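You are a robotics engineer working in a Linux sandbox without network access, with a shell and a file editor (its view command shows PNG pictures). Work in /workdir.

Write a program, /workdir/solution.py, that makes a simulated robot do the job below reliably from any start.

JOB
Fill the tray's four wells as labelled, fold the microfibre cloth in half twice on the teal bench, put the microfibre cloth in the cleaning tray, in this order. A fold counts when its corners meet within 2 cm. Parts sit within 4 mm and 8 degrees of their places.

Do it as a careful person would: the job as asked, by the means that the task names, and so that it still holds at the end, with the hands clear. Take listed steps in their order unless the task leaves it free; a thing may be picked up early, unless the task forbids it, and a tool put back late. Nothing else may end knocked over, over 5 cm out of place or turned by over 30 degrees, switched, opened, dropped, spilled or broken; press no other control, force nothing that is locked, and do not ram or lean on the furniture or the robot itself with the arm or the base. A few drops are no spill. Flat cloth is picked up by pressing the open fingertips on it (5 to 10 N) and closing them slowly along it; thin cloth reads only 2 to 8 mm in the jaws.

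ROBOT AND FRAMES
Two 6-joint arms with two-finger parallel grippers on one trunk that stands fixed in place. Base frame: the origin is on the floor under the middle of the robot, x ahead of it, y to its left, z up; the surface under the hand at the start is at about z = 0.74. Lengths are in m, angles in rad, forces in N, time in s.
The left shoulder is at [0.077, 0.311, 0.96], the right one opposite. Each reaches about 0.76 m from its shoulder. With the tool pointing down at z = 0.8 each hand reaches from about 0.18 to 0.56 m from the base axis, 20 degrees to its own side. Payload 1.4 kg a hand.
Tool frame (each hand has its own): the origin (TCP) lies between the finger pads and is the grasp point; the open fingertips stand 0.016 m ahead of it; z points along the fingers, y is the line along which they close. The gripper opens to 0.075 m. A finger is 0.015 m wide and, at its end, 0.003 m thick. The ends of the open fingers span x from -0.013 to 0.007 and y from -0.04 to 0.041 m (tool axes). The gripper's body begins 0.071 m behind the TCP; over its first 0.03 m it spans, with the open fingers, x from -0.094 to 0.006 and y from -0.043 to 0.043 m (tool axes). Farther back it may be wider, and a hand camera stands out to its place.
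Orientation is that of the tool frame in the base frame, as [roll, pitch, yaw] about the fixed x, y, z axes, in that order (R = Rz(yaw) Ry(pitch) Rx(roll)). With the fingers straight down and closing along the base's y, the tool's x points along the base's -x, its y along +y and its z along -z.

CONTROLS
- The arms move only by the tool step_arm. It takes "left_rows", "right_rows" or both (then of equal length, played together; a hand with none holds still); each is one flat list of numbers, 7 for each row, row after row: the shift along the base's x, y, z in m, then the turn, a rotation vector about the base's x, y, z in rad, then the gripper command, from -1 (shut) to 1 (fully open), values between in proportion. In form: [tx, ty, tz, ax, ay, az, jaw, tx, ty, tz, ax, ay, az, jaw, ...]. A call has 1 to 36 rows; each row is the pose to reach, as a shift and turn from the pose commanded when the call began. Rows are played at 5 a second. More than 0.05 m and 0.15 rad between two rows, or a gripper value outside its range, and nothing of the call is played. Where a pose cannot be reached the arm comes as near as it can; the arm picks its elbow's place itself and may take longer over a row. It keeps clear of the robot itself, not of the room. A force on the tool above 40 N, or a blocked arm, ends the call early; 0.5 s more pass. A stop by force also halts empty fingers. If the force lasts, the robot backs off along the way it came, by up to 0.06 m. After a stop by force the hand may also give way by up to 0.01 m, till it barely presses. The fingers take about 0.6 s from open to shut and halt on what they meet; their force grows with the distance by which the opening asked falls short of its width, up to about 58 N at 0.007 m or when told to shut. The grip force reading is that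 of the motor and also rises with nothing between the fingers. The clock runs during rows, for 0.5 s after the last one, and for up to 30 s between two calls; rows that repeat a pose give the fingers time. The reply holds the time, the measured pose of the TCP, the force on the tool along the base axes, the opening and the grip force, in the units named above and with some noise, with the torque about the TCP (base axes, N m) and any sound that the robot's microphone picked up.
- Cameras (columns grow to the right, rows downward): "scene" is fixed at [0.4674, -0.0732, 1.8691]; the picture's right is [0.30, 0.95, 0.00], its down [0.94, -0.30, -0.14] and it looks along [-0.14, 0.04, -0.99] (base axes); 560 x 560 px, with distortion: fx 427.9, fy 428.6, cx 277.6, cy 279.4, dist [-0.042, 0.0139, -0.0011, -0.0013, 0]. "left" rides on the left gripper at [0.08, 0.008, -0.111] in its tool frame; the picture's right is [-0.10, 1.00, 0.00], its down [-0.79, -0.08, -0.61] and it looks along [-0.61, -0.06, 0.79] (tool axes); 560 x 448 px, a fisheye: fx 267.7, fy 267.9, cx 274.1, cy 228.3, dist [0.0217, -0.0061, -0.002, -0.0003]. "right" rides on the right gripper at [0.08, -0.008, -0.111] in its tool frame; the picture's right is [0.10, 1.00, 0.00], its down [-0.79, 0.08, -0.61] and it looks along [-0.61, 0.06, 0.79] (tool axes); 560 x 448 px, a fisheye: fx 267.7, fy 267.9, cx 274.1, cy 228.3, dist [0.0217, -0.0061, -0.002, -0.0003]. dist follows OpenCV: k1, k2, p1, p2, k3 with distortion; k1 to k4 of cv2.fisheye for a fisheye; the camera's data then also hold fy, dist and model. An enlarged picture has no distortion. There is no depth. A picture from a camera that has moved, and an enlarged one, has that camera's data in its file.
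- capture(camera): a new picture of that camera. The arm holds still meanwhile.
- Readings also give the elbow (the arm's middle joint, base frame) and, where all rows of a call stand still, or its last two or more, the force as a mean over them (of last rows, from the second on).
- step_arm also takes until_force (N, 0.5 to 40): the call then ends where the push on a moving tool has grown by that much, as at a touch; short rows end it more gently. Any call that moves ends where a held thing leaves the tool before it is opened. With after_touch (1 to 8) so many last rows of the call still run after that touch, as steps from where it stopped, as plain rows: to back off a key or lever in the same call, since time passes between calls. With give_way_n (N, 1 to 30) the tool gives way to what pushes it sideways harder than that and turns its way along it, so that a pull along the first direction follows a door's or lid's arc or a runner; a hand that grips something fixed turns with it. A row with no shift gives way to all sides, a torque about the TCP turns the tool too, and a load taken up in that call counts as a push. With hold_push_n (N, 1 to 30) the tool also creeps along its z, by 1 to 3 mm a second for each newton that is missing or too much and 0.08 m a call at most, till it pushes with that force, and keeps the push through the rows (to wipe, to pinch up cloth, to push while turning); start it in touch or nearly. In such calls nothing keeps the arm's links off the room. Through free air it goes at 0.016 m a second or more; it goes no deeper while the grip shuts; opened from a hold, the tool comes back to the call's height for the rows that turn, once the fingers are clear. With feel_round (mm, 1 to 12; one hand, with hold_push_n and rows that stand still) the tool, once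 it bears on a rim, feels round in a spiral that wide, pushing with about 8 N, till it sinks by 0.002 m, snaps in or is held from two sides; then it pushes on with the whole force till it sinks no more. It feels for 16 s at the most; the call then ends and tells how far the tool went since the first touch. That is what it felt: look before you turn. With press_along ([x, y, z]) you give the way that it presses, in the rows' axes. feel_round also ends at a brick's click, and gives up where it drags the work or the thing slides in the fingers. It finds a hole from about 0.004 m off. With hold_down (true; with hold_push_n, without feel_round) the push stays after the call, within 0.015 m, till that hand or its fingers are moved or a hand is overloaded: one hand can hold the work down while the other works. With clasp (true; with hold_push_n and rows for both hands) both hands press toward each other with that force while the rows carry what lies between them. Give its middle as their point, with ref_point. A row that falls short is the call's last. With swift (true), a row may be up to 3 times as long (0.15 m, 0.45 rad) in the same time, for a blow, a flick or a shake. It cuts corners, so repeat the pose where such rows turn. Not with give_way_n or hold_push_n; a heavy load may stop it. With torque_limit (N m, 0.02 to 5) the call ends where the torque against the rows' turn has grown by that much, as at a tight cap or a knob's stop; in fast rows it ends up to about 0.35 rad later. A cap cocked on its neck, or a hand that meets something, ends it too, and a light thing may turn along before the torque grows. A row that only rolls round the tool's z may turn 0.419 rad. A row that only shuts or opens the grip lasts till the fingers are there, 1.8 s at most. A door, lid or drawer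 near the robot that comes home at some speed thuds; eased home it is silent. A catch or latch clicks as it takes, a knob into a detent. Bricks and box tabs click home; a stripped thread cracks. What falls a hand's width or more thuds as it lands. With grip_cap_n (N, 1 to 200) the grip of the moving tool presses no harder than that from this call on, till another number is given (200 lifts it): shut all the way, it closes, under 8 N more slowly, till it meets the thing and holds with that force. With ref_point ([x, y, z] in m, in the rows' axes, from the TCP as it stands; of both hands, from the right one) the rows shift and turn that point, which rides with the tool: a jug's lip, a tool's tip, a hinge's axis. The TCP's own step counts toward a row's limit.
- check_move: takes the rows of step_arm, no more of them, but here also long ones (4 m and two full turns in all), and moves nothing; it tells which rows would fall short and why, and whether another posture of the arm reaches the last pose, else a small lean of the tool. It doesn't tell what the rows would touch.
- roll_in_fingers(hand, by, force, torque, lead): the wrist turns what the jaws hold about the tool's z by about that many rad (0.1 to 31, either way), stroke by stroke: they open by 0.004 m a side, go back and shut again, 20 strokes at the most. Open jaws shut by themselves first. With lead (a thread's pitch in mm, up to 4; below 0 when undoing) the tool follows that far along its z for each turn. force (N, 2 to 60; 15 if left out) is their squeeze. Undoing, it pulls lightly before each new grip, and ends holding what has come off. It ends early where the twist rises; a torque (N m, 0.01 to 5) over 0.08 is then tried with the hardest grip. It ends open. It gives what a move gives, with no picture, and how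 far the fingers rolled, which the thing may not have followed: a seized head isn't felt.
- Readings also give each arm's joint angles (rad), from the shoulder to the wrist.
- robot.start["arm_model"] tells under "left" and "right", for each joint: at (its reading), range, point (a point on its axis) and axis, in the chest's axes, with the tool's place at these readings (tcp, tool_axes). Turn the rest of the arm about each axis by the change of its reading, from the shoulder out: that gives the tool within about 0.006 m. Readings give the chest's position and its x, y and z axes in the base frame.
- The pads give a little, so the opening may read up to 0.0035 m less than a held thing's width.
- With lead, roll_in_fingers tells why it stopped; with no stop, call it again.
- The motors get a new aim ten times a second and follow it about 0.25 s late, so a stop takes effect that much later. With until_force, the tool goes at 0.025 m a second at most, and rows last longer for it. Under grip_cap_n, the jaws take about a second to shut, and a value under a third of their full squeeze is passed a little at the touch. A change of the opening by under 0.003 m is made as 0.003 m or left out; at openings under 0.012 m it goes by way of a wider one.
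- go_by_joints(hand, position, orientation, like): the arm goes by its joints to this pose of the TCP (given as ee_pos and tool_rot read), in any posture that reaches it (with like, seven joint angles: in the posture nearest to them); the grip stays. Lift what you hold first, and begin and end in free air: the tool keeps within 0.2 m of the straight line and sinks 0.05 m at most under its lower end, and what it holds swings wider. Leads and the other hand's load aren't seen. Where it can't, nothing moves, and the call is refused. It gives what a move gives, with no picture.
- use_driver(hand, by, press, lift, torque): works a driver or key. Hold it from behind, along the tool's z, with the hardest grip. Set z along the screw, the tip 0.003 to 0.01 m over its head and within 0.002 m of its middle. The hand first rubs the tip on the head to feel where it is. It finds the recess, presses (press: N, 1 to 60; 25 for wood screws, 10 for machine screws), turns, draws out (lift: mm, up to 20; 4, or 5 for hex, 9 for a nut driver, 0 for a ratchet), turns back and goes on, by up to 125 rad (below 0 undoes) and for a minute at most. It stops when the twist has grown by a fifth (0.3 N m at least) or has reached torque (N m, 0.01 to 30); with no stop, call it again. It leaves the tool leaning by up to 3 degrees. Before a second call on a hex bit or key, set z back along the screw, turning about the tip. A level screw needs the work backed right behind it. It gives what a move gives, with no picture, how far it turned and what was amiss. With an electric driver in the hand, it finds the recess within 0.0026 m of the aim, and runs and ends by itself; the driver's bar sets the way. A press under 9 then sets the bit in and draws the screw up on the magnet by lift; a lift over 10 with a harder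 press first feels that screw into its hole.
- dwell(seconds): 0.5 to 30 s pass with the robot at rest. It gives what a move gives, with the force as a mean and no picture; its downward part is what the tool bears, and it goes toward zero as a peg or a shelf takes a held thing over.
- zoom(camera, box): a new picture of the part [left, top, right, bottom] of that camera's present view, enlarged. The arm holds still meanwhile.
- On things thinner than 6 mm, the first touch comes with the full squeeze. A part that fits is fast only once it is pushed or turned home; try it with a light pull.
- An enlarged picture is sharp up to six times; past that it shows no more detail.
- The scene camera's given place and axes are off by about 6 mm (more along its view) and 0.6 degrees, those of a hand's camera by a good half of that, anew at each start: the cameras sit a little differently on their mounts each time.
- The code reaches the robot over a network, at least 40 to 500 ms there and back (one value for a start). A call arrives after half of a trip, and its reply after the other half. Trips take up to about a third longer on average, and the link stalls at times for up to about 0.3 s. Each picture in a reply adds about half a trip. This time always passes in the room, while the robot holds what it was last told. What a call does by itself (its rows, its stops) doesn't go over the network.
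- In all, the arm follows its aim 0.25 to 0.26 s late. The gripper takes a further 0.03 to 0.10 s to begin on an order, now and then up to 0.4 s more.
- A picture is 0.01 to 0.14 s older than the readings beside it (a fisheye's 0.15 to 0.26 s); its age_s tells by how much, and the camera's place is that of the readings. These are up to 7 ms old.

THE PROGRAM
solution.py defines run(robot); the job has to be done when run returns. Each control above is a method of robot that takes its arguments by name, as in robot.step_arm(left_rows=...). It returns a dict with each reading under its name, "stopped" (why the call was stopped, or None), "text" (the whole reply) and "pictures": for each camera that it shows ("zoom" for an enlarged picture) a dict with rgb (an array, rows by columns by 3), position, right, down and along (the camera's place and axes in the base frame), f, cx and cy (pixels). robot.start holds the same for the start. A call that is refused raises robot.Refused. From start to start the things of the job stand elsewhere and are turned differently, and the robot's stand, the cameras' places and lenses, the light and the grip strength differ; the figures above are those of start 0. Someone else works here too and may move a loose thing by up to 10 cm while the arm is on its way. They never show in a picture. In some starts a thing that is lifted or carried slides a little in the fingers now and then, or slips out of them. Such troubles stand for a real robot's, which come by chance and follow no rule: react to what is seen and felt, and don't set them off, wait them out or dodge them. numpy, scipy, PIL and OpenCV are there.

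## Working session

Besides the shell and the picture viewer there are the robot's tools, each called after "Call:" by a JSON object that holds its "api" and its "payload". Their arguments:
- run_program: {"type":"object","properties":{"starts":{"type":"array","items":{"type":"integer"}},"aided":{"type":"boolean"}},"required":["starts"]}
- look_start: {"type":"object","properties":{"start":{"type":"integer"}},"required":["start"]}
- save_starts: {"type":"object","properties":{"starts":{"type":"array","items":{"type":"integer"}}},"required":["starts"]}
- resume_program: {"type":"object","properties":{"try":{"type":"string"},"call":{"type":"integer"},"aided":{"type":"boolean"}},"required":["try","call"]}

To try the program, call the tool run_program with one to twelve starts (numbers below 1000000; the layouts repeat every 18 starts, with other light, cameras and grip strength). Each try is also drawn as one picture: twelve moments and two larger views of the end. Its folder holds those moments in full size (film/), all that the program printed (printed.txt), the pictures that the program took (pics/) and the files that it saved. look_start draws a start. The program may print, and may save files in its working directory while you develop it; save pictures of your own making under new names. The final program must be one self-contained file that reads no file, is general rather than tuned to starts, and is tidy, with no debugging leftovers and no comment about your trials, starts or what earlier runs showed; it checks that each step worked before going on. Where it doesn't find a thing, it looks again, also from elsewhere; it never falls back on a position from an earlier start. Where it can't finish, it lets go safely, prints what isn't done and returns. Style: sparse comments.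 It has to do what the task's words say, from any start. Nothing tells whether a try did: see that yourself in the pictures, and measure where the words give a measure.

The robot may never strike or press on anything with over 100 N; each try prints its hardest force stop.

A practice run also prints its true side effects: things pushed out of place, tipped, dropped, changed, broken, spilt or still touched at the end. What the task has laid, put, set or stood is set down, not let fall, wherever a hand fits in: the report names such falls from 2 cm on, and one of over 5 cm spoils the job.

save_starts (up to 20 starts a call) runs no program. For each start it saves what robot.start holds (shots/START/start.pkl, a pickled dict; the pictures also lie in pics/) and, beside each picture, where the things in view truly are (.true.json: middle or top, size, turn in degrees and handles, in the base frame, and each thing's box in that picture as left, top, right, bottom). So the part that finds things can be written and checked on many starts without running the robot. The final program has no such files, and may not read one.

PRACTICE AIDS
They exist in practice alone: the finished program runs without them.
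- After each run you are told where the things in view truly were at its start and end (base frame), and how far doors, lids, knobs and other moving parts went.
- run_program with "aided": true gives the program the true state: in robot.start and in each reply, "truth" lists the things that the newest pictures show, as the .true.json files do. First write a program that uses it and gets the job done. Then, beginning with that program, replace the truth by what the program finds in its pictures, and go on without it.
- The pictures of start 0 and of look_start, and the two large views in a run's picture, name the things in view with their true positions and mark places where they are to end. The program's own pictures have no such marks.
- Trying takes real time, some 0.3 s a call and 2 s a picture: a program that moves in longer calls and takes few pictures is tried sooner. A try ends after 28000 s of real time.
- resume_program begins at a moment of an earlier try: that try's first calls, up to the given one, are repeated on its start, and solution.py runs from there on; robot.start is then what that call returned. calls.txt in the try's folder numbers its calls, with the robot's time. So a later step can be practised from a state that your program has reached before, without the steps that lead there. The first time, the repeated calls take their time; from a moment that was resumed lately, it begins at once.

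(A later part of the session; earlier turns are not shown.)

```bash
cd /workdir; sed -n 1,200p exp.py
```

```text
import sys; sys.path.insert(0,'/workdir')
from core import *
from harness import *
def zoom_tips(rig,a,tag,r=0.05):
    P,R=a.pose(); save(rig.look(a,P+np.array([[r,r,0.016],[-r,-r,0.016]])@R.T),tag)
def low(R): return TIP*-R[2,2]+0.005*abs(R[2,0])
def pinch(rig,goals,w,force=7,rows=10,top=0.742,tag='p'):
    rig.play({a:line(a.state(),(at(p,0.79),R,w)) for a,(p,R) in goals.items()})
    rig.settle({a:(at(p,0.79),R) for a,(p,R) in goals.items()},0.002,2)
    rig.play({a:line(a.state(),(at(p,top+low(R)-0.001),R,w),0.012) for a,(p,R) in goals.items()},free=False)
    for a in goals: st(a,'down')
    lead={a:a.aim+a.strain(-force*UP) for a in goals}
    s=rig.send({a:[(a.aim+(lead[a]-a.aim)*k/4,w) for k in (1,2,3,4,4)] for a in goals},free=False)
    for a in goals: st(a,'press'); zoom_tips(rig,a,tag+'_0'+a.name[0])
    for _ in range(3):
        s=rig.send({a:[(lead[a],a.jaw)]*2+[(lead[a],a.jaw*(1-k/rows)) for k in range(1,rows+1)]+[(lead[a],0)]*2 for a in goals},free=False)
        for a in goals: st(a,'pinch')
        if not s: break
        rows=5
    for a in goals: zoom_tips(rig,a,tag+'_1'+a.name[0])
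def gaps(C): return np.round(norm(C[:,None]-C[None])*1e3).astype(int)[np.triu_indices(4,1)]
def report(rig,tag,pts=None):
    v=rig.overhead(); C=corners(rig); c=C.mean(0); t=rig.robot.truth['microfibre cloth']
    c=np.array(t['centre']); v=rig.overhead(c+np.array([[0.17,0.17,0],[-0.17,-0.17,0],[0.17,-0.17,0],[-0.17,0.17,0]])); save(v,tag)
    say(tag,np.round(C*1e3).astype(int).tolist(),"top",t["top_z"])
    return C
def drag(rig,goals,w,force=7,top=0.743,step=0.008):
    rig.play({a:line(a.state(),(at(p,0.79),R,w)) for a,(p,q,R) in goals.items()})
    rig.settle({a:(at(p,0.79),R) for a,(p,q,R) in goals.items()},0.002,2)
    rig.play({a:line(a.state(),(at(p,top+low(R)-0.001),R,w),0.012) for a,(p,q,R) in goals.items()},free=False)
    lead={a:a.strain(-force*UP) for a in goals}
    s=rig.send({a:[(a.aim+lead[a]*k/4,w) for k in (1,2,3,4,4)] for a in goals},free=False)
    for a in goals: st(a,'press')
    aims={}
    for a,(p,q,R) in goals.items():
        P=a.pose()[0]; path=a.aims(line((P,R,w),(at(q,P[2]),R,w),step))
        aims[a]=[(x+lead[a]*1.3,j) for x,j in path+path[-1:]*2]
    rig.send(aims,free=False)
    for a in goals: st(a,'dragged')
    rig.play({a:line(a.state(),(at(a.pose()[0],0.81),a.pose()[1],w),0.012) for a in goals})
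def sweep(rig,a,edge,inward,yaw,w=0.04,gap=0.006,force=6,thick=0.003,share=1.0,tilt=0.0,rows=10,tag='s',extra=0.0):
    R=tool(yaw,tilt); across=R[:,1]*np.sign(R[:,1]@inward)
    R=rot(np.cross(across,UP)*((thick+extra)/w))@R
    p=edge+across*(w/2-gap)
    rig.move(a,at(p,0.79),R,w); rig.settle({a:(at(p,0.79),R)},0.0015,2)
    rig.play({a:line(a.state(),(at(p,BENCH+thick/2+low(R)-0.0015),R,w),0.012)},free=False); st(a,'down')
    lead=a.strain(-force*UP)
    rig.send({a:[(a.aim+lead*k/4,w) for k in (1,2,3,4,4)]},free=False); st(a,'press'); zoom_tips(rig,a,tag+'0')
    P=a.pose()[0]; q0=a.joints(P,R,a.q); base=a.aim.copy()
    for part in ((1,rows//2+1),(rows//2+1,rows+1)):
        aims=[]
        for k in range(*part):
            s=k/rows; dq=a.joints(P+across*share*s*w/2,R,a.q)-q0
            aims.append((base+dq,w*(1-s)))
        rig.send({a:aims+aims[-1:]*2},free=False); st(a,'close'); zoom_tips(rig,a,tag+str(part[0]))
    rig.send({a:[(a.aim,0)]*3},free=False); st(a,'shut')
def low(R): return max(0.0155*-R[2,2]-x*R[2,0] for x in (-0.004,0.007))
def scoop(rig,goals,w=0.042,gap=0.005,force=6,thick=0.0013,share=0.0,rows=8,tag='s',stages=1,extra=0.0,pics=True):
    plan={}
    for a,(edge,inward,R) in goals.items():
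        across=R[:,1]*np.sign(R[:,1]@inward)
        R=rot(np.cross(across,UP)*((thick+extra)/w))@R
        plan[a]=(edge+across*(w/2-gap)-at(R[:,2],0)*TIP,R,across)
    rig.play({a:line(a.state(),(at(p,0.775),R,w)) for a,(p,R,_) in plan.items()})
    rig.settle({a:(at(p,0.775),R) for a,(p,R,_) in plan.items()},0.0015,2)
    rig.play({a:line(a.state(),(at(p,BENCH+thick/2+low(R)),R,w),0.012) for a,(p,R,_) in plan.items()},free=False)
    for a in plan: say('   off',np.round((a.pose()[0]-plan[a][0])[:2]*1e3,1))
    rig.send({a:[(a.aim+a.strain(-force*UP)*k/3,w) for k in (1,2,3,3)] for a in plan},free=False)
    base={}
    for a,(p,R,across) in plan.items():
        st(a,'press'); P=a.pose()[0]
        if pics: zoom_tips(rig,a,tag+a.name[0]+'0',0.04)
        base[a]=(a.aim.copy(),a.joints(P+across*share*w/2,R,a.q)-a.joints(P,R,a.q))
    for n,part in enumerate(np.array_split(np.arange(1,rows+1),stages)):
        ks=list(part)+[part[-1]]*3
        s=rig.send({a:[(b+dq*k/rows,w*(1-k/rows)) for k in ks] for a,(b,dq) in base.items()},free=False)
        for _ in range(3):
            if not s: break
            k=part[-1]
            s=rig.send({a:[(b+dq*(1-a.opening/w),a.opening)]*2+[(b+dq*k/rows,w*(1-k/rows))]*4 for a,(b,dq) in base.items()},free=False)
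        for a in plan:
            st(a,'close')
            if pics: zoom_tips(rig,a,tag+a.name[0]+str(n+1),0.04)
def sheet(rig,c=None,ahead=0):
    if c is None: c=outline(rig.overhead()).mean(0)
    v=rig.overhead(c+np.array([[0.2,0.2,0],[-0.2,-0.2,0],[0.2,-0.2,0],[-0.2,0.2,0]]))
    return quad(outline(v),ahead)
def press(rig,a,p,R,force=5,w=0.0,top=0.743,hold=5):
    rig.move(a,at(p,0.79),R,w); rig.play({a:line(a.state(),(at(p,top+low(R)),R,w),0.012)},free=False)
    rig.send({a:[(a.aim+a.strain(-force*UP)*min(1,k/3),w) for k in range(1,3+hold)]},free=False); st(a,'press')
    rig.move(a,at(p,0.80),R,w)
def variant():
    return int(os.getcwd().split('start')[-1])//18
def side_view(rig,a,c,tag):
    p=np.array([c[0]-0.02,c[1]+a.side*0.24,0.86]); R=tool(-a.side*np.pi/2,0.85)
    try: rig.swing({a:(p,R,OPEN)}); save(rig.look(a),tag)
    except Trouble as e: say(e)
def guarded(f):
    def run(robot):
        try: f(robot)
        except Exception: say(traceback.format_exc()[-700:])
    return run
def pinch2(rig,goals,w,force=7,rows=10,top=0.7413,tag='p',pics=True):
    plan={a:(p-at(R[:,2],0)*TIP,R) for a,(p,R) in goals.items()}
    z=lambda R,h: top+low(R)+h
    rig.play({a:line(a.state(),(at(p,z(R,0.025)),R,w)) for a,(p,R) in plan.items()})
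    rig.play({a:line(a.state(),(at(p,z(R,0.006)),R,w),0.008) for a,(p,R) in plan.items()})
    rig.settle({a:(at(p,z(R,0.005)),R) for a,(p,R) in plan.items()},0.0012,3)
    rig.send({a:[(a.aim+(a.joints(at(a.pose()[0],z(R,0)),a.pose()[1],a.q)-a.q+a.strain(-force*UP))*k/4,w) for k in (1,2,3,4,4)] for a,(p,R) in plan.items()},free=False)
    for a,(p,R) in plan.items():
        say('   off',a.name,np.round((a.pose()[0]-p)@R[:,1]*1e3,1)); st(a,'press')
    base={a:a.aim.copy() for a in plan}
    s=rig.send({a:[(base[a],w*(1-k/rows)) for k in list(range(1,rows+1))+[rows]*3] for a in plan},free=False)
    for _ in range(3):
        if not s: break
        s=rig.send({a:[(base[a],a.opening)]*2+[(base[a],a.opening/2)]+[(base[a],0)]*4 for a in plan},free=False)
    for a in plan:
        st(a,'shut')
        if pics: zoom_tips(rig,a,tag+a.name[0],0.04)
def mism(C,ey): return np.round([(C[0]-C[1])@ey*1e3,(C[3]-C[2])@ey*1e3,(C[0]-C[1])@np.cross(ey,UP)*1e3,(C[3]-C[2])@np.cross(ey,UP)*1e3])
def lay(rig,pair,end,ahead,hang,roll=0.9,run=0.17,tag=None,last=0.012):
    u=heading(ahead)
    S=lambda s,h,r: np.r_[at(end,BENCH+h)+s*u,ahead,r]
    pair.carry([S(run,hang+0.02,0)])
    if tag: report(rig,tag+'0'); save(rig.look(list(pair.seats)[0]),tag+'h0')
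    pair.carry([S(run-0.02,hang-0.005,0.1),S(run-0.08,hang-0.045,0.4)],0.012)
    if tag: report(rig,tag+'1'); save(rig.look(list(pair.seats)[0]),tag+'h1')
    pair.carry([S(0.02,0.04,roll),S(0,last,roll)],0.012)
    if tag: report(rig,tag+'2'); save(rig.look(list(pair.seats)[0]),tag+'h2')
def let_go(rig,pair,w=0.016):
    arms=list(pair.seats)
    rig.play({a:line(a.state(),(a.pose()[0]+w/2*abs(a.pose()[1][2,1])*UP,a.pose()[1],w),rows=4) for a in arms},rest=2)
    back=-heading(pair.station[3])
    rig.play({a:route([a.state(),(a.pose()[0]-0.03*a.pose()[1][:,2]+0.02*back,a.pose()[1],w),(a.pose()[0]-0.03*a.pose()[1][:,2]+0.03*back+0.08*UP,a.pose()[1],w)],step=0.012) for a in arms})
d=np.radians
def frame(C):
    ey=unit(C[0]-C[1]+C[3]-C[2]); ey=unit(at(ey,0)); return C.mean(0),np.cross(ey,UP),ey
def natural(a,p,tilts=(0.1,0.2,0.3,0.45,0.6,0.75)):
    for t in tilts:
        R=tool(bearing(p-a.shoulder),t)
        if a.joints(p+0.07*UP+0.02*unit(at(p-a.shoulder,0)),R) is not None: return R
def predrag(rig,C,goal,yaw=0.0,force=5):
    c,ex,ey=frame(C); L,Rr=rig.arms
    turn=wrap(yaw-bearing(ex))
    T=lambda p,s: at(c+(at(goal,c[2])-c)*s+rot(turn*s*UP)@(p-c),p[2])
    depth=0.03
    while min(T(C[k]+depth*ex,s)[0] for k in (0,1) for s in (0,1))<0.29: depth+=0.01
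    spots={L:at(C[0]+depth*ex-0.03*ey,BENCH+LAYER),Rr:at(C[1]+depth*ex+0.03*ey,BENCH+LAYER)}
    G={a:(p,tool(0,0.12)) for a,p in spots.items()}
    rig.swing({a:(at(g[0],0.86),g[1],0.0) for a,g in G.items()})
    land(rig,G,0.0,force)
    n=int(max(norm(T(p,1)-p) for p in spots.values())/0.008)+2
    aims={}
    for a,p in spots.items():
        P,R=a.pose(); push=a.strain(-force*UP)
        path=a.aims([(P+T(p,s)-p,R,0.0) for s in np.arange(1,n+1)/n])
        aims[a]=[(q+push,j) for q,j in path+path[-1:]*2]
    rig.send(aims,free=False)
    for a in spots: st(a,'dragged')
    rig.rise(*rig.arms,height=0.86)
def halves(rig,tag,ex):
    C=corners(rig); out=[]
    for a,(n,f) in zip(rig.arms,((0,3),(1,2))):
        p,R=a.pose(); p=p+toe(R); out+=[(p-C[n])@ex,(C[f]-p)@ex]
    say(tag,'halves near/far L,R',np.round(np.array(out)*1e3))
def fold1(rig,C,w,force,inset=0.04,xf=0.37,tag='f',roll=0.8):
    c,ex,ey=frame(C); L,Rr=rig.arms; yaw=bearing(ex)
    G={L:(at((C[0]+C[3])/2-inset*ey,BENCH+LAYER),tool(yaw-np.pi/2,d(8))),Rr:(at((C[1]+C[2])/2+inset*ey,BENCH+LAYER),tool(yaw+np.pi/2,d(8)))}
    rig.swing({a:(at(g[0],0.86),g[1],w) for a,g in G.items()})
    aims=land(rig,G,w,force)
    for a in G: st(a,'press')
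    report(rig,tag+'p'); halves(rig,'pressed',ex)
    gather(rig,aims,10); rig.grip({a:0 for a in G},1,2,free=False)
    for a in G: st(a,'shut')
    report(rig,tag+'g'); halves(rig,'gathered',ex)
    pair=Grip(rig,list(G),yaw); m=pair.station[:3]
    pair.carry([np.r_[m+0.165*UP,yaw,0]],0.015); report(rig,tag+'u')
    lay(rig,pair,np.array([xf,m[1],0]),yaw,0.145,roll=roll,run=0.16); report(rig,tag+'l')
    let_go(rig,pair); rig.park(*rig.arms); C=report(rig,tag+'e'); say('FOLD1 near-far L',np.round((C[0]-C[3])*1e3),'R',np.round((C[1]-C[2])*1e3))
def fold2(rig,C,w,force,share,yend,tag='s'):
    c,ex,ey=frame(C); L,Rr=rig.arms; yaw=bearing(ex)
    far,near=(C[2]+C[3])/2,(C[0]+C[1])/2
    G={Rr:(at(far+(near-far)*share,BENCH+2*LAYER),tool(yaw,d(25)))}
    rig.swing({a:(at(g[0],0.84),g[1],w) for a,g in G.items()})
    aims=land(rig,G,w,force); st(Rr,'press'); report(rig,tag+'p')
    gather(rig,aims,12); rig.grip({Rr:0},1,2,free=False); st(Rr,'shut'); report(rig,tag+'g'); save(rig.look(Rr),tag+'gh')
    ah=yaw+np.pi/2
    pair=Grip(rig,[Rr],ah); m=pair.station[:3]
    pair.carry([np.r_[m+0.17*UP,ah,0]],0.012); st(Rr,'up'); report(rig,tag+'u'); save(rig.look(Rr),tag+'uh')
    lay(rig,pair,np.array([m[0],yend,0]),ah,0.14,roll=0.8,run=0.16); st(Rr,'laid')
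    let_go(rig,pair); save(rig.look(Rr),tag+'r')
    rig.park(Rr); C=report(rig,tag+'e'); say('FOLD2',gaps(C))
def pair_pinch(rig,spots,ahead,tilts,w,force,rows,tag):
    G={a:(p,tool(ahead-a.side*np.pi/2,t)) for a,p,t in zip(rig.arms,spots,tilts)}
    apart={a:(at(g[0],0.84)+0.03*a.side*left_of(ahead),g[1],w) for a,g in G.items()}
    rig.swing(apart)
    aims=land(rig,G,w,force)
    for a in G: st(a,'press'); say('   off',np.round((a.pose()[0]+toe(a.pose()[1])-G[a][0])@rot(ahead*UP)*1e3,1))
    report(rig,tag+'p')
    gather(rig,aims,rows); rig.grip({a:0 for a in G},1,2,free=False)
```

```bash
cd /workdir; cat exp4.py; grep -n "^def " exp.py exp3.py
```

```text
from exp3 import *
def pyramid(rig,h=0.05,w=0.074,f=10,insets=(0.016,0.02),tilts=(26,36),rows=5,th=np.pi/2):
    L,Rr=rig.arms; far,ex,ey,width=stripframe(rig,th); ah=bearing(ex)-np.pi/2; say('PARAM',h,w,f,'ah %.0f width %.0f'%(np.degrees(ah),width*1e3))
    spots=[at(far-insets[0]*ex,BENCH+2*LAYER),at(far-(width-insets[1])*ex,BENCH+2*LAYER)]
    G={a:(p,tool(ah-a.side*np.pi/2,d(t))) for a,p,t in zip(rig.arms,spots,tilts)}
    rig.swing({a:(at(g[0],0.83)+(0.06 if a.side>0 else -0.02)*ex,g[1],w) for a,g in G.items()}); C0=corners(rig)
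    Z=lambda t: save(rig.look(L,at(far,0.755)+np.array([0.06*ey,-0.06*ey]),learn=False),'z'+t)
    shut(rig,land2(rig,{Rr:G[Rr]},0.074,9,ey),6); slip(rig,ey,C0); Z('0')
    P,R=Rr.pose(); rig.play({Rr:line(Rr.state(),(P+h*UP,R,0.0),0.01)}); C=slip(rig,ey,C0); Z('1'); say('across',np.round((C-C0)@ex*1e3))
    back=width-insets[1]; back-=np.sqrt(back**2-h**2)
    G[L]=(G[L][0]-back*ex,G[L][1])
    shut(rig,land2(rig,{L:G[L]},w,f,ey),rows); say('open',*[np.round(a.opening*1e3,1) for a in G]); slip(rig,ey,C0); Z('2')
    PL,RL=L.pose(); rig.play({L:line(L.state(),(PL+h*UP+back*ex,RL,0.0),0.01)})
    pair=Grip(rig,list(G),ah); checkpoint(pair,rig,'g2'); finish5(pair)
def finish5(pair):
    rig=pair.rig; m=pair.station; pair.carry([np.r_[m[:2],BENCH+0.15,m[3],0]],0.015); say('hang',rel2(peek(rig,'u'),m[3]),'open',*[np.round(a.opening*1e3,1) for a in rig.arms]); eye(rig,rig.left,'z3',0.0,0.035)
    path_lay(pair,np.array([0.365,0.06,0]),0,[(0.195,0.135,0.1),(0.15,0.112,0.28),(0,0.012,0.8)])
    let_go(rig,pair,0.036); rig.park(*rig.arms); say('END',rel2(peek(rig,'e'),0)); checkpoint(rig,rig,'f2')
def arch2(rig,h=0.07,w=0.041,f=20,insets=(0.014,0.012),tilts=(26,36),th=np.pi/2,wr=0.041,fr=16,hover=0.002,pull=1.0):
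    L,Rr=rig.arms; far,ex,ey,width=stripframe(rig,th); ah=bearing(ex)-np.pi/2; say('PARAM',h,w,f,'ah %.0f width %.0f'%(np.degrees(ah),width*1e3))
    spots=[at(far-insets[0]*ex,BENCH+2*LAYER),at(far-(width-insets[1])*ex,BENCH+2*LAYER)]
    G={a:(p,tool(ah-a.side*np.pi/2,d(t))) for a,p,t in zip(rig.arms,spots,tilts)}; W={L:w,Rr:wr}
    rig.swing({a:(at(g[0],0.83)+0.03*a.side*ex,g[1],W[a]) for a,g in G.items()}); C0=corners(rig)
    Z=lambda t: save(rig.look(L,at(far,0.755)+np.array([0.05*ey,-0.05*ey]),learn=False),'z'+t)
    aims=land2(rig,G,w,8,ey); firm={L:aims[L]+L.strain(-(f-8)*UP),Rr:aims[Rr]+Rr.strain(-(fr-8)*UP)}
    rig.send({a:[(q,W[a])]*3 for a,q in firm.items()},free=False); shut(rig,firm,3); say('open',*[np.round(a.opening*1e3,1) for a in G]); slip(rig,ey,C0); Z('0')
    PL,RL=L.pose(); P,R=Rr.pose()
    rig.play({L:line(L.state(),(PL+0.004*UP,RL,0.0),rows=2),Rr:line(Rr.state(),(P+0.004*UP,R,0.0),rows=2)}); rig.grip({L:0.07},3,1); rig.move(L,PL+0.012*UP)
    rig.play({Rr:line(Rr.state(),(P+h*UP,R,0.0),0.01)}); C=slip(rig,ey,C0); Z('1'); say('across',np.round((C-C0)@ex*1e3))
    back=width-insets[1]; back=pull*(back-np.sqrt(back**2-h**2))
    goal=G[L][0]-back*ex-toe(RL)+hover*UP; rig.move(L,goal+0.004*UP,RL); rig.settle({L:(goal,RL)},0.001,3); Z('2')
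    for _ in range(3):
        if not rig.grip({L:0},6,3,free=False): break
    say('open',*[np.round(a.opening*1e3,1) for a in G]); slip(rig,ey,C0); Z('3')
    rig.play({L:line(L.state(),(goal+(h-0.015)*UP+back*ex,RL,0.0),0.01)})
    pair=Grip(rig,list(G),ah); checkpoint(pair,rig,'g2'); finish5(pair)
def finish5(pair):
    rig=pair.rig; m=pair.station; pair.carry([np.r_[m[:2],BENCH+0.15,m[3],0]],0.015); say('hang',rel2(peek(rig,'u'),m[3]),'open',*[np.round(a.opening*1e3,1) for a in rig.arms]); eye(rig,rig.left,'z4',0.0,0.035)
    path_lay(pair,np.array([0.365,0.06,0]),0,[(0.195,0.135,0.1),(0.15,0.112,0.28),(0,0.012,0.8)])
    let_go(rig,pair,0.036); rig.park(*rig.arms); say('END',rel2(peek(rig,'e'),0)); checkpoint(rig,rig,'f2')
def arch3(rig,h=0.08,insets=(0.012,0.02),tilts=(26,36),th=np.pi/2,hover=0.003,pull=1.0,low=0.0):
    L,Rr=rig.arms; far,ex,ey,width=stripframe(rig,th); ah=bearing(ex)-np.pi/2; w=0.074; say('PARAM',h,'ah %.0f width %.0f'%(np.degrees(ah),width*1e3))
    spots=[at(far-insets[0]*ex,BENCH+2*LAYER),at(far-(width-insets[1])*ex,BENCH+2*LAYER)]
    G={a:(p,tool(ah-a.side*np.pi/2,d(t))) for a,p,t in zip(rig.arms,spots,tilts)}
    rig.swing({a:(at(g[0],0.83)+(0.04 if a.side>0 else -0.02)*ex,g[1],w) for a,g in G.items()}); C0=corners(rig)
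    Z=lambda t: save(rig.look(L,at(far-0.02*ex,0.755)+np.array([0.05*ey,-0.05*ey]),learn=False),'z'+t)
    shut(rig,land2(rig,{Rr:G[Rr]},0.074,9,ey),6); slip(rig,ey,C0); P,R=Rr.pose(); checkpoint((rig),rig,'o')
    rig.play({Rr:line(Rr.state(),(P+h*UP,R,0.0),0.01)}); C=slip(rig,ey,C0); Z('0'); say('across',np.round((C-C0)@ex*1e3))
    if low: h=low; rig.play({Rr:line(Rr.state(),(P+h*UP,R,0.0),0.01)}); C=slip(rig,ey,C0); say('across',np.round((C-C0)@ex*1e3))
    Z('1'); back=width-insets[1]; back=pull*(back-np.sqrt(back**2-h**2)); RL=G[L][1]
    goal=G[L][0]-back*ex-toe(RL)+hover*UP; rig.move(L,goal+0.03*UP+0.02*ex,RL); rig.move(L,goal+0.004*UP,RL); rig.settle({L:(goal,RL)},0.001,3); Z('2')
    for _ in range(3):
        if not rig.grip({L:0},8,3,free=False): break
    say('open',*[np.round(a.opening*1e3,1) for a in G]); slip(rig,ey,C0); Z('3')
    rig.play({L:line(L.state(),(goal+(h+0.01)*UP+back*ex,RL,0.0),0.01)})
    pair=Grip(rig,list(G),ah); checkpoint(pair,rig,'g2'); finish5(pair)
def see_arch(rig,arm,far,ex,tag=None):
    ey=np.cross(UP,ex); v=rig.look(arm,at(far-0.015*ex,0.76)+np.array([0.06*ey,-0.06*ey]),learn=False)
    if tag: save(v,tag)
    grey=v.rgb.astype(np.float32).mean(2); mask=cloth_mask(v); mask&=grey>0.35*np.median(grey[mask])
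    s,z=np.arange(-0.06,0.06,0.0005),np.arange(-0.03,0.09,0.0005)
    grid=at(far,BENCH)+s[None,:,None]*ey+z[:,None,None]*UP
    seen=sample(mask.astype(np.float32),v.project(grid))>0.5
    prof=z[seen.argmax(0)]; prof=ndimage.median_filter(prof,5); k=prof.argmax(); base=np.percentile(prof,15)
    lab=ndimage.label(prof>base+0.6*(prof[k]-base))[0]; top=s[lab==lab[k]]
    say('arch centre %.1f width %.1f top %.1f base %.1f'%(top.mean()*1e3,np.ptp(top)*1e3,prof[k]*1e3,base*1e3))
    return top.mean(),prof[k],base
def arch4(rig,h=0.08,low=0.012,inset=0.012,tilt=26,hover=0.012,w=0.066):
    L,Rr=rig.arms; far,ex,ey,width=rig.strip; ah=bearing(ex)-np.pi/2; C0=rig.C0; P,R=Rr.pose(); say('PARAM',h,low,hover)
    Z=lambda t: save(rig.look(L,at(far-0.01*ex,0.76)+np.array([0.05*ey,-0.05*ey]),learn=False),'z'+t)
    rig.play({Rr:line(Rr.state(),(P+h*UP,R,0.0),0.01)}); slip(rig,ey,C0); Z('0')
    rig.play({Rr:line(Rr.state(),(P+low*UP,R,0.0),0.01)}); C=slip(rig,ey,C0); say('across',np.round((C-C0)@ex*1e3),'mid %.1f'%((C.mean(0)-far)@ey*1e3))
    s,top,base=see_arch(rig,L,far,ex,'z1'); RL=tool(ah-np.pi/2,d(tilt))
    goal=at(far-inset*ex+s*ey,BENCH+2*LAYER+hover)-toe(RL); rig.move(L,goal+0.045*UP+0.02*ex,RL,w); rig.move(L,goal+0.004*UP,RL,step=0.012); rig.settle({L:(goal,RL)},0.001,3); Z('2')
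    for _ in range(3):
        if not rig.grip({L:0},8,3,free=False): break
    say('open',*[np.round(a.opening*1e3,1) for a in rig.arms]); slip(rig,ey,C0); Z('3')
    pair=Grip(rig,list(rig.arms),ah); checkpoint(pair,rig,'g2'); finish5(pair)
def grip_O(rig,inset=0.02,tilts=(26,36),th=np.pi/2):
    L,Rr=rig.arms; far,ex,ey,width=rig.strip=stripframe(rig,th); ah=bearing(ex)-np.pi/2; w=0.074; say('ah %.0f width %.0f'%(np.degrees(ah),width*1e3))
    spots=[at(far-0.012*ex,BENCH+2*LAYER),at(far-(width-inset)*ex,BENCH+2*LAYER)]
    G={a:(p,tool(ah-a.side*np.pi/2,d(t))) for a,p,t in zip(rig.arms,spots,tilts)}
    rig.swing({a:(at(g[0],0.83)+(0.04 if a.side>0 else -0.02)*ex,g[1],w) for a,g in G.items()}); rig.C0=corners(rig)
    shut(rig,land2(rig,{Rr:G[Rr]},0.074,9,ey),6); slip(rig,ey,rig.C0); checkpoint(rig,rig,'o')
def edge_at(rig,arm,far,ex,tag=None):
    ey=np.cross(UP,ex); v=rig.look(arm,at(far-0.015*ex,0.75)+np.array([0.065*ey,-0.065*ey]),learn=False)
    if tag: save(v,tag)
    grey=v.rgb.astype(np.float32).mean(2); mask=cloth_mask(v); mask&=grey>0.35*np.median(grey[mask])
    s,a=np.arange(-0.06,0.0601,0.001),np.arange(0.03,-0.09,-0.0005)
    grid=at(far,BENCH+0.003)+s[None,:,None]*ey+a[:,None,None]*ex
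    return s,a[(sample(mask.astype(np.float32),v.project(grid))>0.5).argmax(0)]
def arch5(rig,h=0.05,inset=0.012,tilt=26,hover=0.010,w=0.074,gap=0.038,f=9,cycles=1):
    L,Rr=rig.arms; far,ex,ey,width=rig.strip; ah=bearing(ex)-np.pi/2; C0=rig.C0; P,R=Rr.pose(); say('PARAM',h,gap,hover,cycles)
    Z=lambda t: save(rig.look(L,at(far-0.01*ex,0.76)+np.array([0.05*ey,-0.05*ey]),learn=False),'z'+t)
    rig.play({Rr:line(Rr.state(),(P+h*UP,R,0.0),0.01)}); C=slip(rig,ey,C0); say('across',np.round((C-C0)@ex*1e3))
    s,a=edge_at(rig,L,far,ex,'z0'); s0=0
    for _ in range(3):
        a0=np.interp([s0-0.038,s0+0.038],s,a); p=far+s0*ey+a0.mean()*ex; s0+=(norm((C[3]-p)[:2])-norm((C[2]-p)[:2]))/2
    say('s0 %.1f'%(s0*1e3),a0*1e3); RL=tool(ah-np.pi/2,d(tilt)); spot=at(far+s0*ey+(a0.mean()-inset)*ex,BENCH+2*LAYER)
    for k in range(cycles):
        q=land2(rig,{L:(spot,RL)},w,f,ey)[L]
        rig.send({L:[(q,j) for j in np.linspace(w,gap,4)[1:]]+[(q,gap)]*2},free=False); slip(rig,ey,C0); Z('1')
        PL=L.pose()[0]; rig.play({L:line(L.state(),(PL+hover*UP,RL,gap),rows=3)},rest=2); say('lifted',np.round((L.pose()[0]-PL)*1e3,1)); Z('2')
    for _ in range(3):
        if not rig.grip({L:0},4,3,free=False): break
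    say('open',*[np.round(a.opening*1e3,1) for a in rig.arms]); slip(rig,ey,C0); Z('3')
    PL=L.pose()[0]; PR=Rr.pose()[0]; apart=norm(PL-PR); say('apart %.0f'%(apart*1e3))
    rig.play({L:line(L.state(),(at(PR+unit(at(PL-PR,0))*(width-inset-0.02),PR[2]),RL,0.0),0.01)})
    pair=Grip(rig,list(rig.arms),ah); checkpoint(pair,rig,'g2'); finish5(pair)
def flat(head,lean):
    z=np.sin(lean)*heading(head)-np.cos(lean)*UP; x=-heading(head+np.pi/2); return np.array([x,np.cross(z,x),z]).T
NEAR=np.array([0.3,0.8,1.2,1.0,1.0,0])
def blade(p,R,w): return p-R@[0.008,w/2,0.017],R,w
def swing_to(rig,a,pose,near):
    q=a.joints(*pose[:2],near); q=q+a.droop+np.sign(q-a.q)*a.friction; n=int(np.abs(q-a.aim).max()/0.085)+3
    rig.send({a:[(a.aim+(q-a.aim)*min(1,k/n),pose[2]) for k in range(1,n+3)]})
def clamp(rig,h=0.08,depth=0.016,side=0.005,lean=60,w=0.05,rise=0.012,go=True):
    L,Rr=rig.arms; far,ex,ey,width=rig.strip; ah=bearing(ex)-np.pi/2; C0=rig.C0; P,R=Rr.pose(); say('PARAM',h,depth,side)
    rig.play({Rr:line(Rr.state(),(P+h*UP,R,0.0),0.01)}); C=slip(rig,ey,C0); say('across',np.round((C-C0)@ex*1e3))
    s,a=edge_at(rig,L,far,ex,'z0'); s0=0
    for _ in range(3):
        a0=np.interp([s0-0.03,s0,s0+0.03],s,a); p=far+s0*ey+a0.mean()*ex; s0+=(norm((C[3]-p)[:2])-norm((C[2]-p)[:2]))/2
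    say('s0 %.1f'%(s0*1e3),a0*1e3); E=at(far+(s0-side)*ey+a0[1]*ex,BENCH+0.0055)
    head=bearing(-ex)
    while any(L.joints(*blade(E+z*UP+o*ex,flat(head,d(lean)),w)[:2],NEAR) is None for z in (0,0.1) for o in (0.04,-0.02)): head+=0.03
    RL=flat(head,d(lean)); f=heading(head); say('head %.0f'%np.degrees(head))
    Z=lambda t: save(rig.look(L,E+0.012*UP+np.array([0.04*ey,-0.04*ey,0.03*UP]),learn=False),'z'+t)
    swing_to(rig,L,blade(E-0.035*f+0.07*UP,RL,w),NEAR); rig.move(L,*blade(E-0.025*f+0.004*UP,RL,w),step=0.015)
    rig.settle({L:blade(E-0.015*f,RL,w)},0.001,3); Z('1')
    rig.move(L,*blade(E+depth*f,RL,w),step=0.006); say('in',np.round((L.pose()[0]-blade(E+depth*f,RL,w)[0])*1e3,1),L.force); Z('2')
    for _ in range(3):
        w0=L.opening
        if not rig.play({L:[blade(E+depth*f+rise*min(1,k/4)*UP,RL,w0*max(0,1-k/7)) for k in range(1,10)]},free=False): break
    say('open',*[np.round(a.opening*1e3,1) for a in rig.arms]); slip(rig,ey,C0); Z('3')
    rig.span=width-0.02-depth*(f@-ex); checkpoint(rig,rig,'g2')
    if go: lay2(rig,ah,side)
def lay2(rig,ah,side=0.005,end=(0.365,0.06),fin=0.033,th=0.0,lroll=0.3,keys=((0.195,0.135,0.1,0),(0.15,0.112,0.28,0.35),(0,0.012,0.8,1.45)),slack=0.003):
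    L,Rr=rig.arms; (PL,RL),(PR,RR)=L.pose(),Rr.pose(); back=rot(-ah*UP); RL0,RR0=back@RL,back@RR; tR=back@toe(RR)
    def poses(m,hd,r,psi):
        T=rot(hd*UP); u=heading(hd); v=heading(hd+np.pi/2); Q=T@rot([0,-r,0])
        apex=m+(rig.span-slack)/2*v-fin*(np.sin(psi)*u-np.cos(psi)*UP)+side*u
        return {Rr:(m-(rig.span-slack)/2*v-Q@tR,Q@RR0,0.0),L:blade(apex,T@rot([0,-lroll*r,0])@RL0,0.0)}
    def go(rows):
        rig.play({a:[poses(k[:3],*k[3:])[a] for k in rows] for a in rig.arms})
    def through(ks,step):
        rows=[ks[0]]
        for k in ks[1:]:
            ch=k-rows[-1]; n=int(max(norm(ch[:3])/step,np.abs(ch[3:5]).max()/0.07))+1; rows+=list(rows[-1]+ch*np.arange(1,n+1)[:,None]/n)
        rows=np.array(rows[1:])
        for k in rows:
            while k[4]<1.1 and Rr.joints(poses(k[:3],*k[3:])[Rr][0]+0.006*unit(k[:3]-Rr.shoulder),poses(k[:3],*k[3:])[Rr][1]) is None: k[4]+=0.05
        rows[:,4]=(rows[:,4]-0.07*np.abs(np.arange(len(rows))[:,None]-np.arange(len(rows)))).max(1)
        go(rows); return rows[-1]
    tip=PR+toe(RR); k=np.r_[tip+(rig.span-slack)/2*heading(ah+np.pi/2)-0.012*heading(ah+np.pi/2),ah,0,0]; G=poses(k[:3],*k[3:])
    rig.play({a:line(a.state(),G[a],0.01,rows=10) for a in rig.arms}); say('level',rel2(peek(rig,'v'),ah))
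    k=through([k,np.r_[k[:2],BENCH+0.15,ah,0,0]],0.015); say('hang',rel2(peek(rig,'u'),ah),'open',*[np.round(a.opening*1e3,1) for a in rig.arms])
    p=L.pose()[0]; save(rig.look(L,learn=False),'z4')
    S=lambda s,h,r,psi: np.r_[at(end,BENCH+h)+s*heading(th),th,r,psi]
    k=through([k,S(keys[0][0],0.155,0.1,0)],0.02); k=through([k]+[S(*x) for x in keys],0.012); say('laid',rel2(peek(rig,'l'),th)); checkpoint(rig,rig,'l')
    PL,RL=L.pose(); tip=PL+RL@[0.008,0,0.017]; PR,RR=Rr.pose(); u=heading(th); w=0.036; up=w/2*abs(RR[2,1])*UP
    rig.play({L:line(L.state(),blade(tip,RL,0.016),rows=4),Rr:line(Rr.state(),(PR+up,RR,w),rows=4)},rest=2)
    out=unit(at(-RL[:,2],0))
    rig.play({L:route([L.state(),blade(tip+0.035*out,RL,0.016),blade(tip+0.05*out+0.08*UP,RL,0.016)],step=0.012),
              Rr:route([Rr.state(),(PR+up-0.03*RR[:,2]-0.02*u,RR,w),(PR+up-0.03*RR[:,2]-0.03*u+0.08*UP,RR,w)],step=0.012)})
    rig.park(*rig.arms); say('END',rel2(peek(rig,'e'),th)); checkpoint(rig,rig,'f2')
def rep(rig,tag,shift=0):
    far,ex,ey,width=rig.strip; C=peek(rig); D=(C-rig.C0); say(tag,'in',np.round(D@ey*[-1,1,1,-1]*1e3),'across',np.round((D@ex+shift)*1e3),'z',np.round((C[:,2]-BENCH)*1e3)); return C
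def draglift(rig,steps=((0.03,0.03),(0.05,0.06),(0.05,0.09),(0.07,0.11))):
    L,Rr=rig.arms; far,ex,ey,width=rig.strip; P,R=Rr.pose(); rep(rig,'o'); PL,RL=L.pose()
    for n,(h,b) in enumerate(steps):
        rig.play({Rr:line(Rr.state(),(P+h*UP-b*ex,R,0.0),0.01),L:line(L.state(),(PL-b*ex,RL,L.jaw),0.01)}); rep(rig,'h%.0f b%.0f'%(h*1e3,b*1e3),b)
        save(rig.look(L,at(far-(b+0.01)*ex,0.76)+np.array([0.06*ey,-0.06*ey]),learn=False),'z%d'%n); checkpoint(rig,rig,'d%d'%n)
def neck(rig,inset=0.012,tilt=26,hover=0.007,w=0.07,oin=0.02):
    L,Rr=rig.arms; far,ex,ey,width=rig.strip; PR,RR=Rr.pose(); O=PR+toe(RR); C=peek(rig); K2,K1=C[3],C[2]
    ey=unit(at(K2-K1,0)); ex=np.cross(ey,UP); mid=(K1+K2)/2; guess=mid+ex*((O-mid)@ex+np.sqrt((width-oin)**2-(O[2]-BENCH)**2)); say('ah %.0f'%np.degrees(bearing(-ey)),'O off %.1f'%((O-mid)@ey*1e3))
    s,a=edge_at(rig,L,guess,ex,'z0'); a0=np.interp([-0.03,0.03],s,a); say('edge',np.round(a[::10]*1e3))
    RL=tool(bearing(-ex),d(tilt)); spot=at(guess+(a0.mean()-inset)*ex,BENCH+2*LAYER+hover); goal=spot-toe(RL); rig.C0=C; rig.strip=far,ex,ey,width
    Z=lambda t: save(rig.look(L,spot+0.02*UP+np.array([0.05*ey,-0.05*ey]),learn=False),'z'+t)
    rig.move(L,goal+0.06*UP+0.015*ex,RL,w); rig.move(L,goal+0.005*UP,RL,step=0.012); rig.settle({L:(goal,RL)},0.001,3); Z('1'); rep(rig,'down')
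    for _ in range(3):
        if not rig.grip({L:0},8,3,free=False): break
    say('open',*[np.round(a.opening*1e3,1) for a in rig.arms]); C=rep(rig,'shut'); Z('2'); PL=L.pose()[0]; say('lengths',np.round(norm((C-PL-toe(RL))[:,:2])*1e3))
    apart=norm(spot-O); ah=bearing(at(spot-O,0))-np.pi/2; say('apart %.0f ah %.0f'%(apart*1e3,np.degrees(ah)))
    rig.play({L:line(L.state(),(O+unit(at(spot-O,0))*(width-inset-oin)-toe(RL),RL,0.0),0.01)})
    pair=Grip(rig,list(rig.arms),ah); checkpoint(pair,rig,'g2'); finish5(pair)
def side_look(rig,P,views=((-90,50),(-130,40),(-40,45))):
    L=rig.left
    for n,(h,t) in enumerate(views):
        R=tool(d(h),d(t)); p=at(P,0.775)-0.06*heading(d(h))
        try:
            rig.swing({L:(p+0.08*UP,R,OPEN)}); rig.move(L,p)
            save(rig.look(L,at(P,0.745)+np.array([[0.04,0.04,0],[-0.04,-0.04,0]]),learn=False),'s%d'%n); rig.rise(L)
        except Trouble as e: say(e)
exp.py:4:def zoom_tips(rig,a,tag,r=0.05):
exp.py:6:def low(R): return TIP*-R[2,2]+0.005*abs(R[2,0])
exp.py:7:def pinch(rig,goals,w,force=7,rows=10,top=0.742,tag='p'):
exp.py:21:def gaps(C): return np.round(norm(C[:,None]-C[None])*1e3).astype(int)[np.triu_indices(4,1)]
exp.py:22:def report(rig,tag,pts=None):
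exp.py:27:def drag(rig,goals,w,force=7,top=0.743,step=0.008):
exp.py:41:def sweep(rig,a,edge,inward,yaw,w=0.04,gap=0.006,force=6,thick=0.003,share=1.0,tilt=0.0,rows=10,tag='s',extra=0.0):
exp.py:57:def low(R): return max(0.0155*-R[2,2]-x*R[2,0] for x in (-0.004,0.007))
exp.py:58:def scoop(rig,goals,w=0.042,gap=0.005,force=6,thick=0.0013,share=0.0,rows=8,tag='s',stages=1,extra=0.0,pics=True):
exp.py:84:def sheet(rig,c=None,ahead=0):
exp.py:88:def press(rig,a,p,R,force=5,w=0.0,top=0.743,hold=5):
exp.py:92:def variant():
exp.py:94:def side_view(rig,a,c,tag):
exp.py:98:def guarded(f):
exp.py:103:def pinch2(rig,goals,w,force=7,rows=10,top=0.7413,tag='p',pics=True):
exp.py:120:def mism(C,ey): return np.round([(C[0]-C[1])@ey*1e3,(C[3]-C[2])@ey*1e3,(C[0]-C[1])@np.cross(ey,UP)*1e3,(C[3]-C[2])@np.cross(ey,UP)*1e3])
exp.py:121:def lay(rig,pair,end,ahead,hang,roll=0.9,run=0.17,tag=None,last=0.012):
exp.py:130:def let_go(rig,pair,w=0.016):
exp.py:136:def frame(C):
exp.py:138:def natural(a,p,tilts=(0.1,0.2,0.3,0.45,0.6,0.75)):
exp.py:142:def predrag(rig,C,goal,yaw=0.0,force=5):
exp.py:161:def halves(rig,tag,ex):
exp.py:166:def fold1(rig,C,w,force,inset=0.04,xf=0.37,tag='f',roll=0.8):
exp.py:180:def fold2(rig,C,w,force,share,yend,tag='s'):
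exp.py:193:def pair_pinch(rig,spots,ahead,tilts,w,force,rows,tag):
exp.py:204:def turn_lay(rig,pair,centre,th,tag,roll=0.8,hang=0.13):
exp.py:210:def foldA(rig,C,inset,rows,centre,th):
exp.py:216:def foldB(rig,th,centre,th2,insets=(0.018,0.022),tilts=(8,44),w=0.074):
exp.py:221:def gather2(rig,aims,leads,pace=0.005):
exp.py:228:def pair_pinch(rig,spots,ahead,tilts,w,forces,leads,tag):
exp.py:241:def turn_lay(rig,pair,centre,th,tag,roll=0.75,hang=0.148,drag=0.025):
exp.py:249:def foldA(rig,C,inset,leads,centre,th):
exp.py:255:def foldB(rig,th,centre,th2,forces,leads,insets=(0.018,0.022),tilts=(8,44),w=0.074):
exp.py:261:def hp(a,m,ahead,roll,tilt,flip=1):
exp.py:264:def go(rig,a,keys,step=0.015,flip=1,rest=1):
exp.py:275:def watch(rig,a,target,tag,frm,z=0.87,pitch=1.1,dist=0.2):
exp.py:279:def centre_pinch(rig,th,inset=0.02,tilt=44,w=0.074):
exp.py:287:def rel(C,th): return np.round((C-C[0])@rot(th*UP)*1e3)[1:].tolist()
exp.py:288:def startno(): return int(os.getcwd().split('start')[-1].split('_')[0])
exp.py:289:def peek(rig,tag=None,c=None):
exp.py:294:def rel2(C,th):
exp.py:297:def pinchB(rig,th,forces=(9,9),leads=(0,0),insets=(0.018,0.022),tilts=(8,44),w=0.074):
exp.py:303:def path_lay(pair,end,th,keys,step=0.012):
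exp.py:307:def turn_lay(rig,pair,centre,th,tag,roll=0.8,hang=0.13):
exp.py:312:def first(robot):
exp.py:316:def two_handed(rig,insets,tilts=(8,44)):
exp.py:321:def one_handed(rig,share,tilt=25):
exp.py:335:def hp(a,m,ahead,roll,tilt,flip=1):
exp.py:338:def diamond(rig,inset=0.02,w=0.074,tilt=44,air=0,lays=1):
exp.py:356:def cp(robot,tag,run='036'): return restore(robot,'%s_start%d/cp_%s.pkl'%(run,startno(),tag))
exp.py:357:def stripframe(rig,th=d(46)):
exp.py:360:def slip(rig,ey,C0=None):
exp.py:364:def staged(rig,forces,insets=(0.022,0.022),tilts=(5,46),stages=(60,45,30,15,0),w=0.074):
exp.py:378:def runno():
exp.py:380:def one(rig,share=0.4,w=0.074,force=10,tilt=24,pace=0.005,shift=0.0,lane=0.33,yend=-0.02,th0=d(46)):
exp.py:391:def eye(rig,a,tag,down=0.03,r=0.05):
exp.py:393:def first(robot,offset=0.0,site=(0.46,0.11),th=d(46)):
exp.py:401:def margin_fold(rig,insets=(0.002,0.022),tilts=(8,44),forces=(8,9),w=(0.074,0.074),leads=(0,0),th=d(46)):
exp.py:415:def edge_scoop(rig,a,e,u,depth=0.03,gap=0.012,force=6,tilt=20,thick=0.0055,flip=1,pace=0.004):
exp.py:429:def transfer(rig,depth=0.03,height=0.06,basin=np.array([0.313,-0.215,0.744])):
exp.py:438:def side_edge(rig,i,j):
exp.py:442:def transfer(rig,side,depth=0.03,height=0.06,basin=np.array([0.313,-0.215,0.744])):
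exp.py:454:def rel3(C,u):
exp.py:457:def straddle(rig,a,K,u,D=0.02,w=0.074,force=5,tilt=0,tag='k',flip=0):
exp.py:464:def square_test(rig,a,tilt):
exp.py:469:def tipto(a,p,yaw,tilt,roll=0):
exp.py:471:def keys_path(a,keys,step=0.012):
exp.py:473:def hang_test(rig,a):
exp.py:479:def corner_pinch(rig,a,K,inward,D=0.018,w=0.06,force=5,tag='k'):
exp.py:484:def pairs(C,th):
exp.py:486:def zfold(rig,K_end=(0.33,0.08),th=d(46),D=0.018):
exp.py:496:def zlay(pair,K_end):
exp3.py:2:def arch(rig,gap=0.04,lift=0.008,force=8,insets=(0.012,0.02),tilts=(8,44),w=0.074,th=d(46),rows=3,fin=True):
exp3.py:17:def trials(rig,specs,inset=0.012,th=d(46)):
exp3.py:35:def probe(rig):
exp3.py:43:def servo_test(rig):
exp3.py:53:def hyst(rig):
exp3.py:63:def land2(rig,G,w,force,ey):
exp3.py:69:def shut(rig,aims,rows=3):
exp3.py:72:def narrow(rig,w=0.046,force=14,insets=(0.014,0.02),tilts=(8,44),th=d(46),rows=3,wr=None):
exp3.py:82:def finish3(pair):
exp3.py:87:def slide(rig,spots,T,force=5,tilts=None):
exp3.py:95:def turn_strip(rig,goal=(0.45,0.06),th=d(46)):
exp3.py:100:def narrow(rig,w=0.041,force=22,insets=(0.014,0.018),tilts=(24,36),rows=3,wr=0.048,stage=0.0):
exp3.py:112:def turn_strip(rig,goal=(0.46,0.06),th=d(46),force=6):
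exp3.py:124:def two_stage(rig,w1=0.041,f1=22,g1=0.013,w2=0.064,f2=10,insets=(0.014,0.018),tilts=(22,36),rows=4):
exp3.py:137:def finish4(pair):
```

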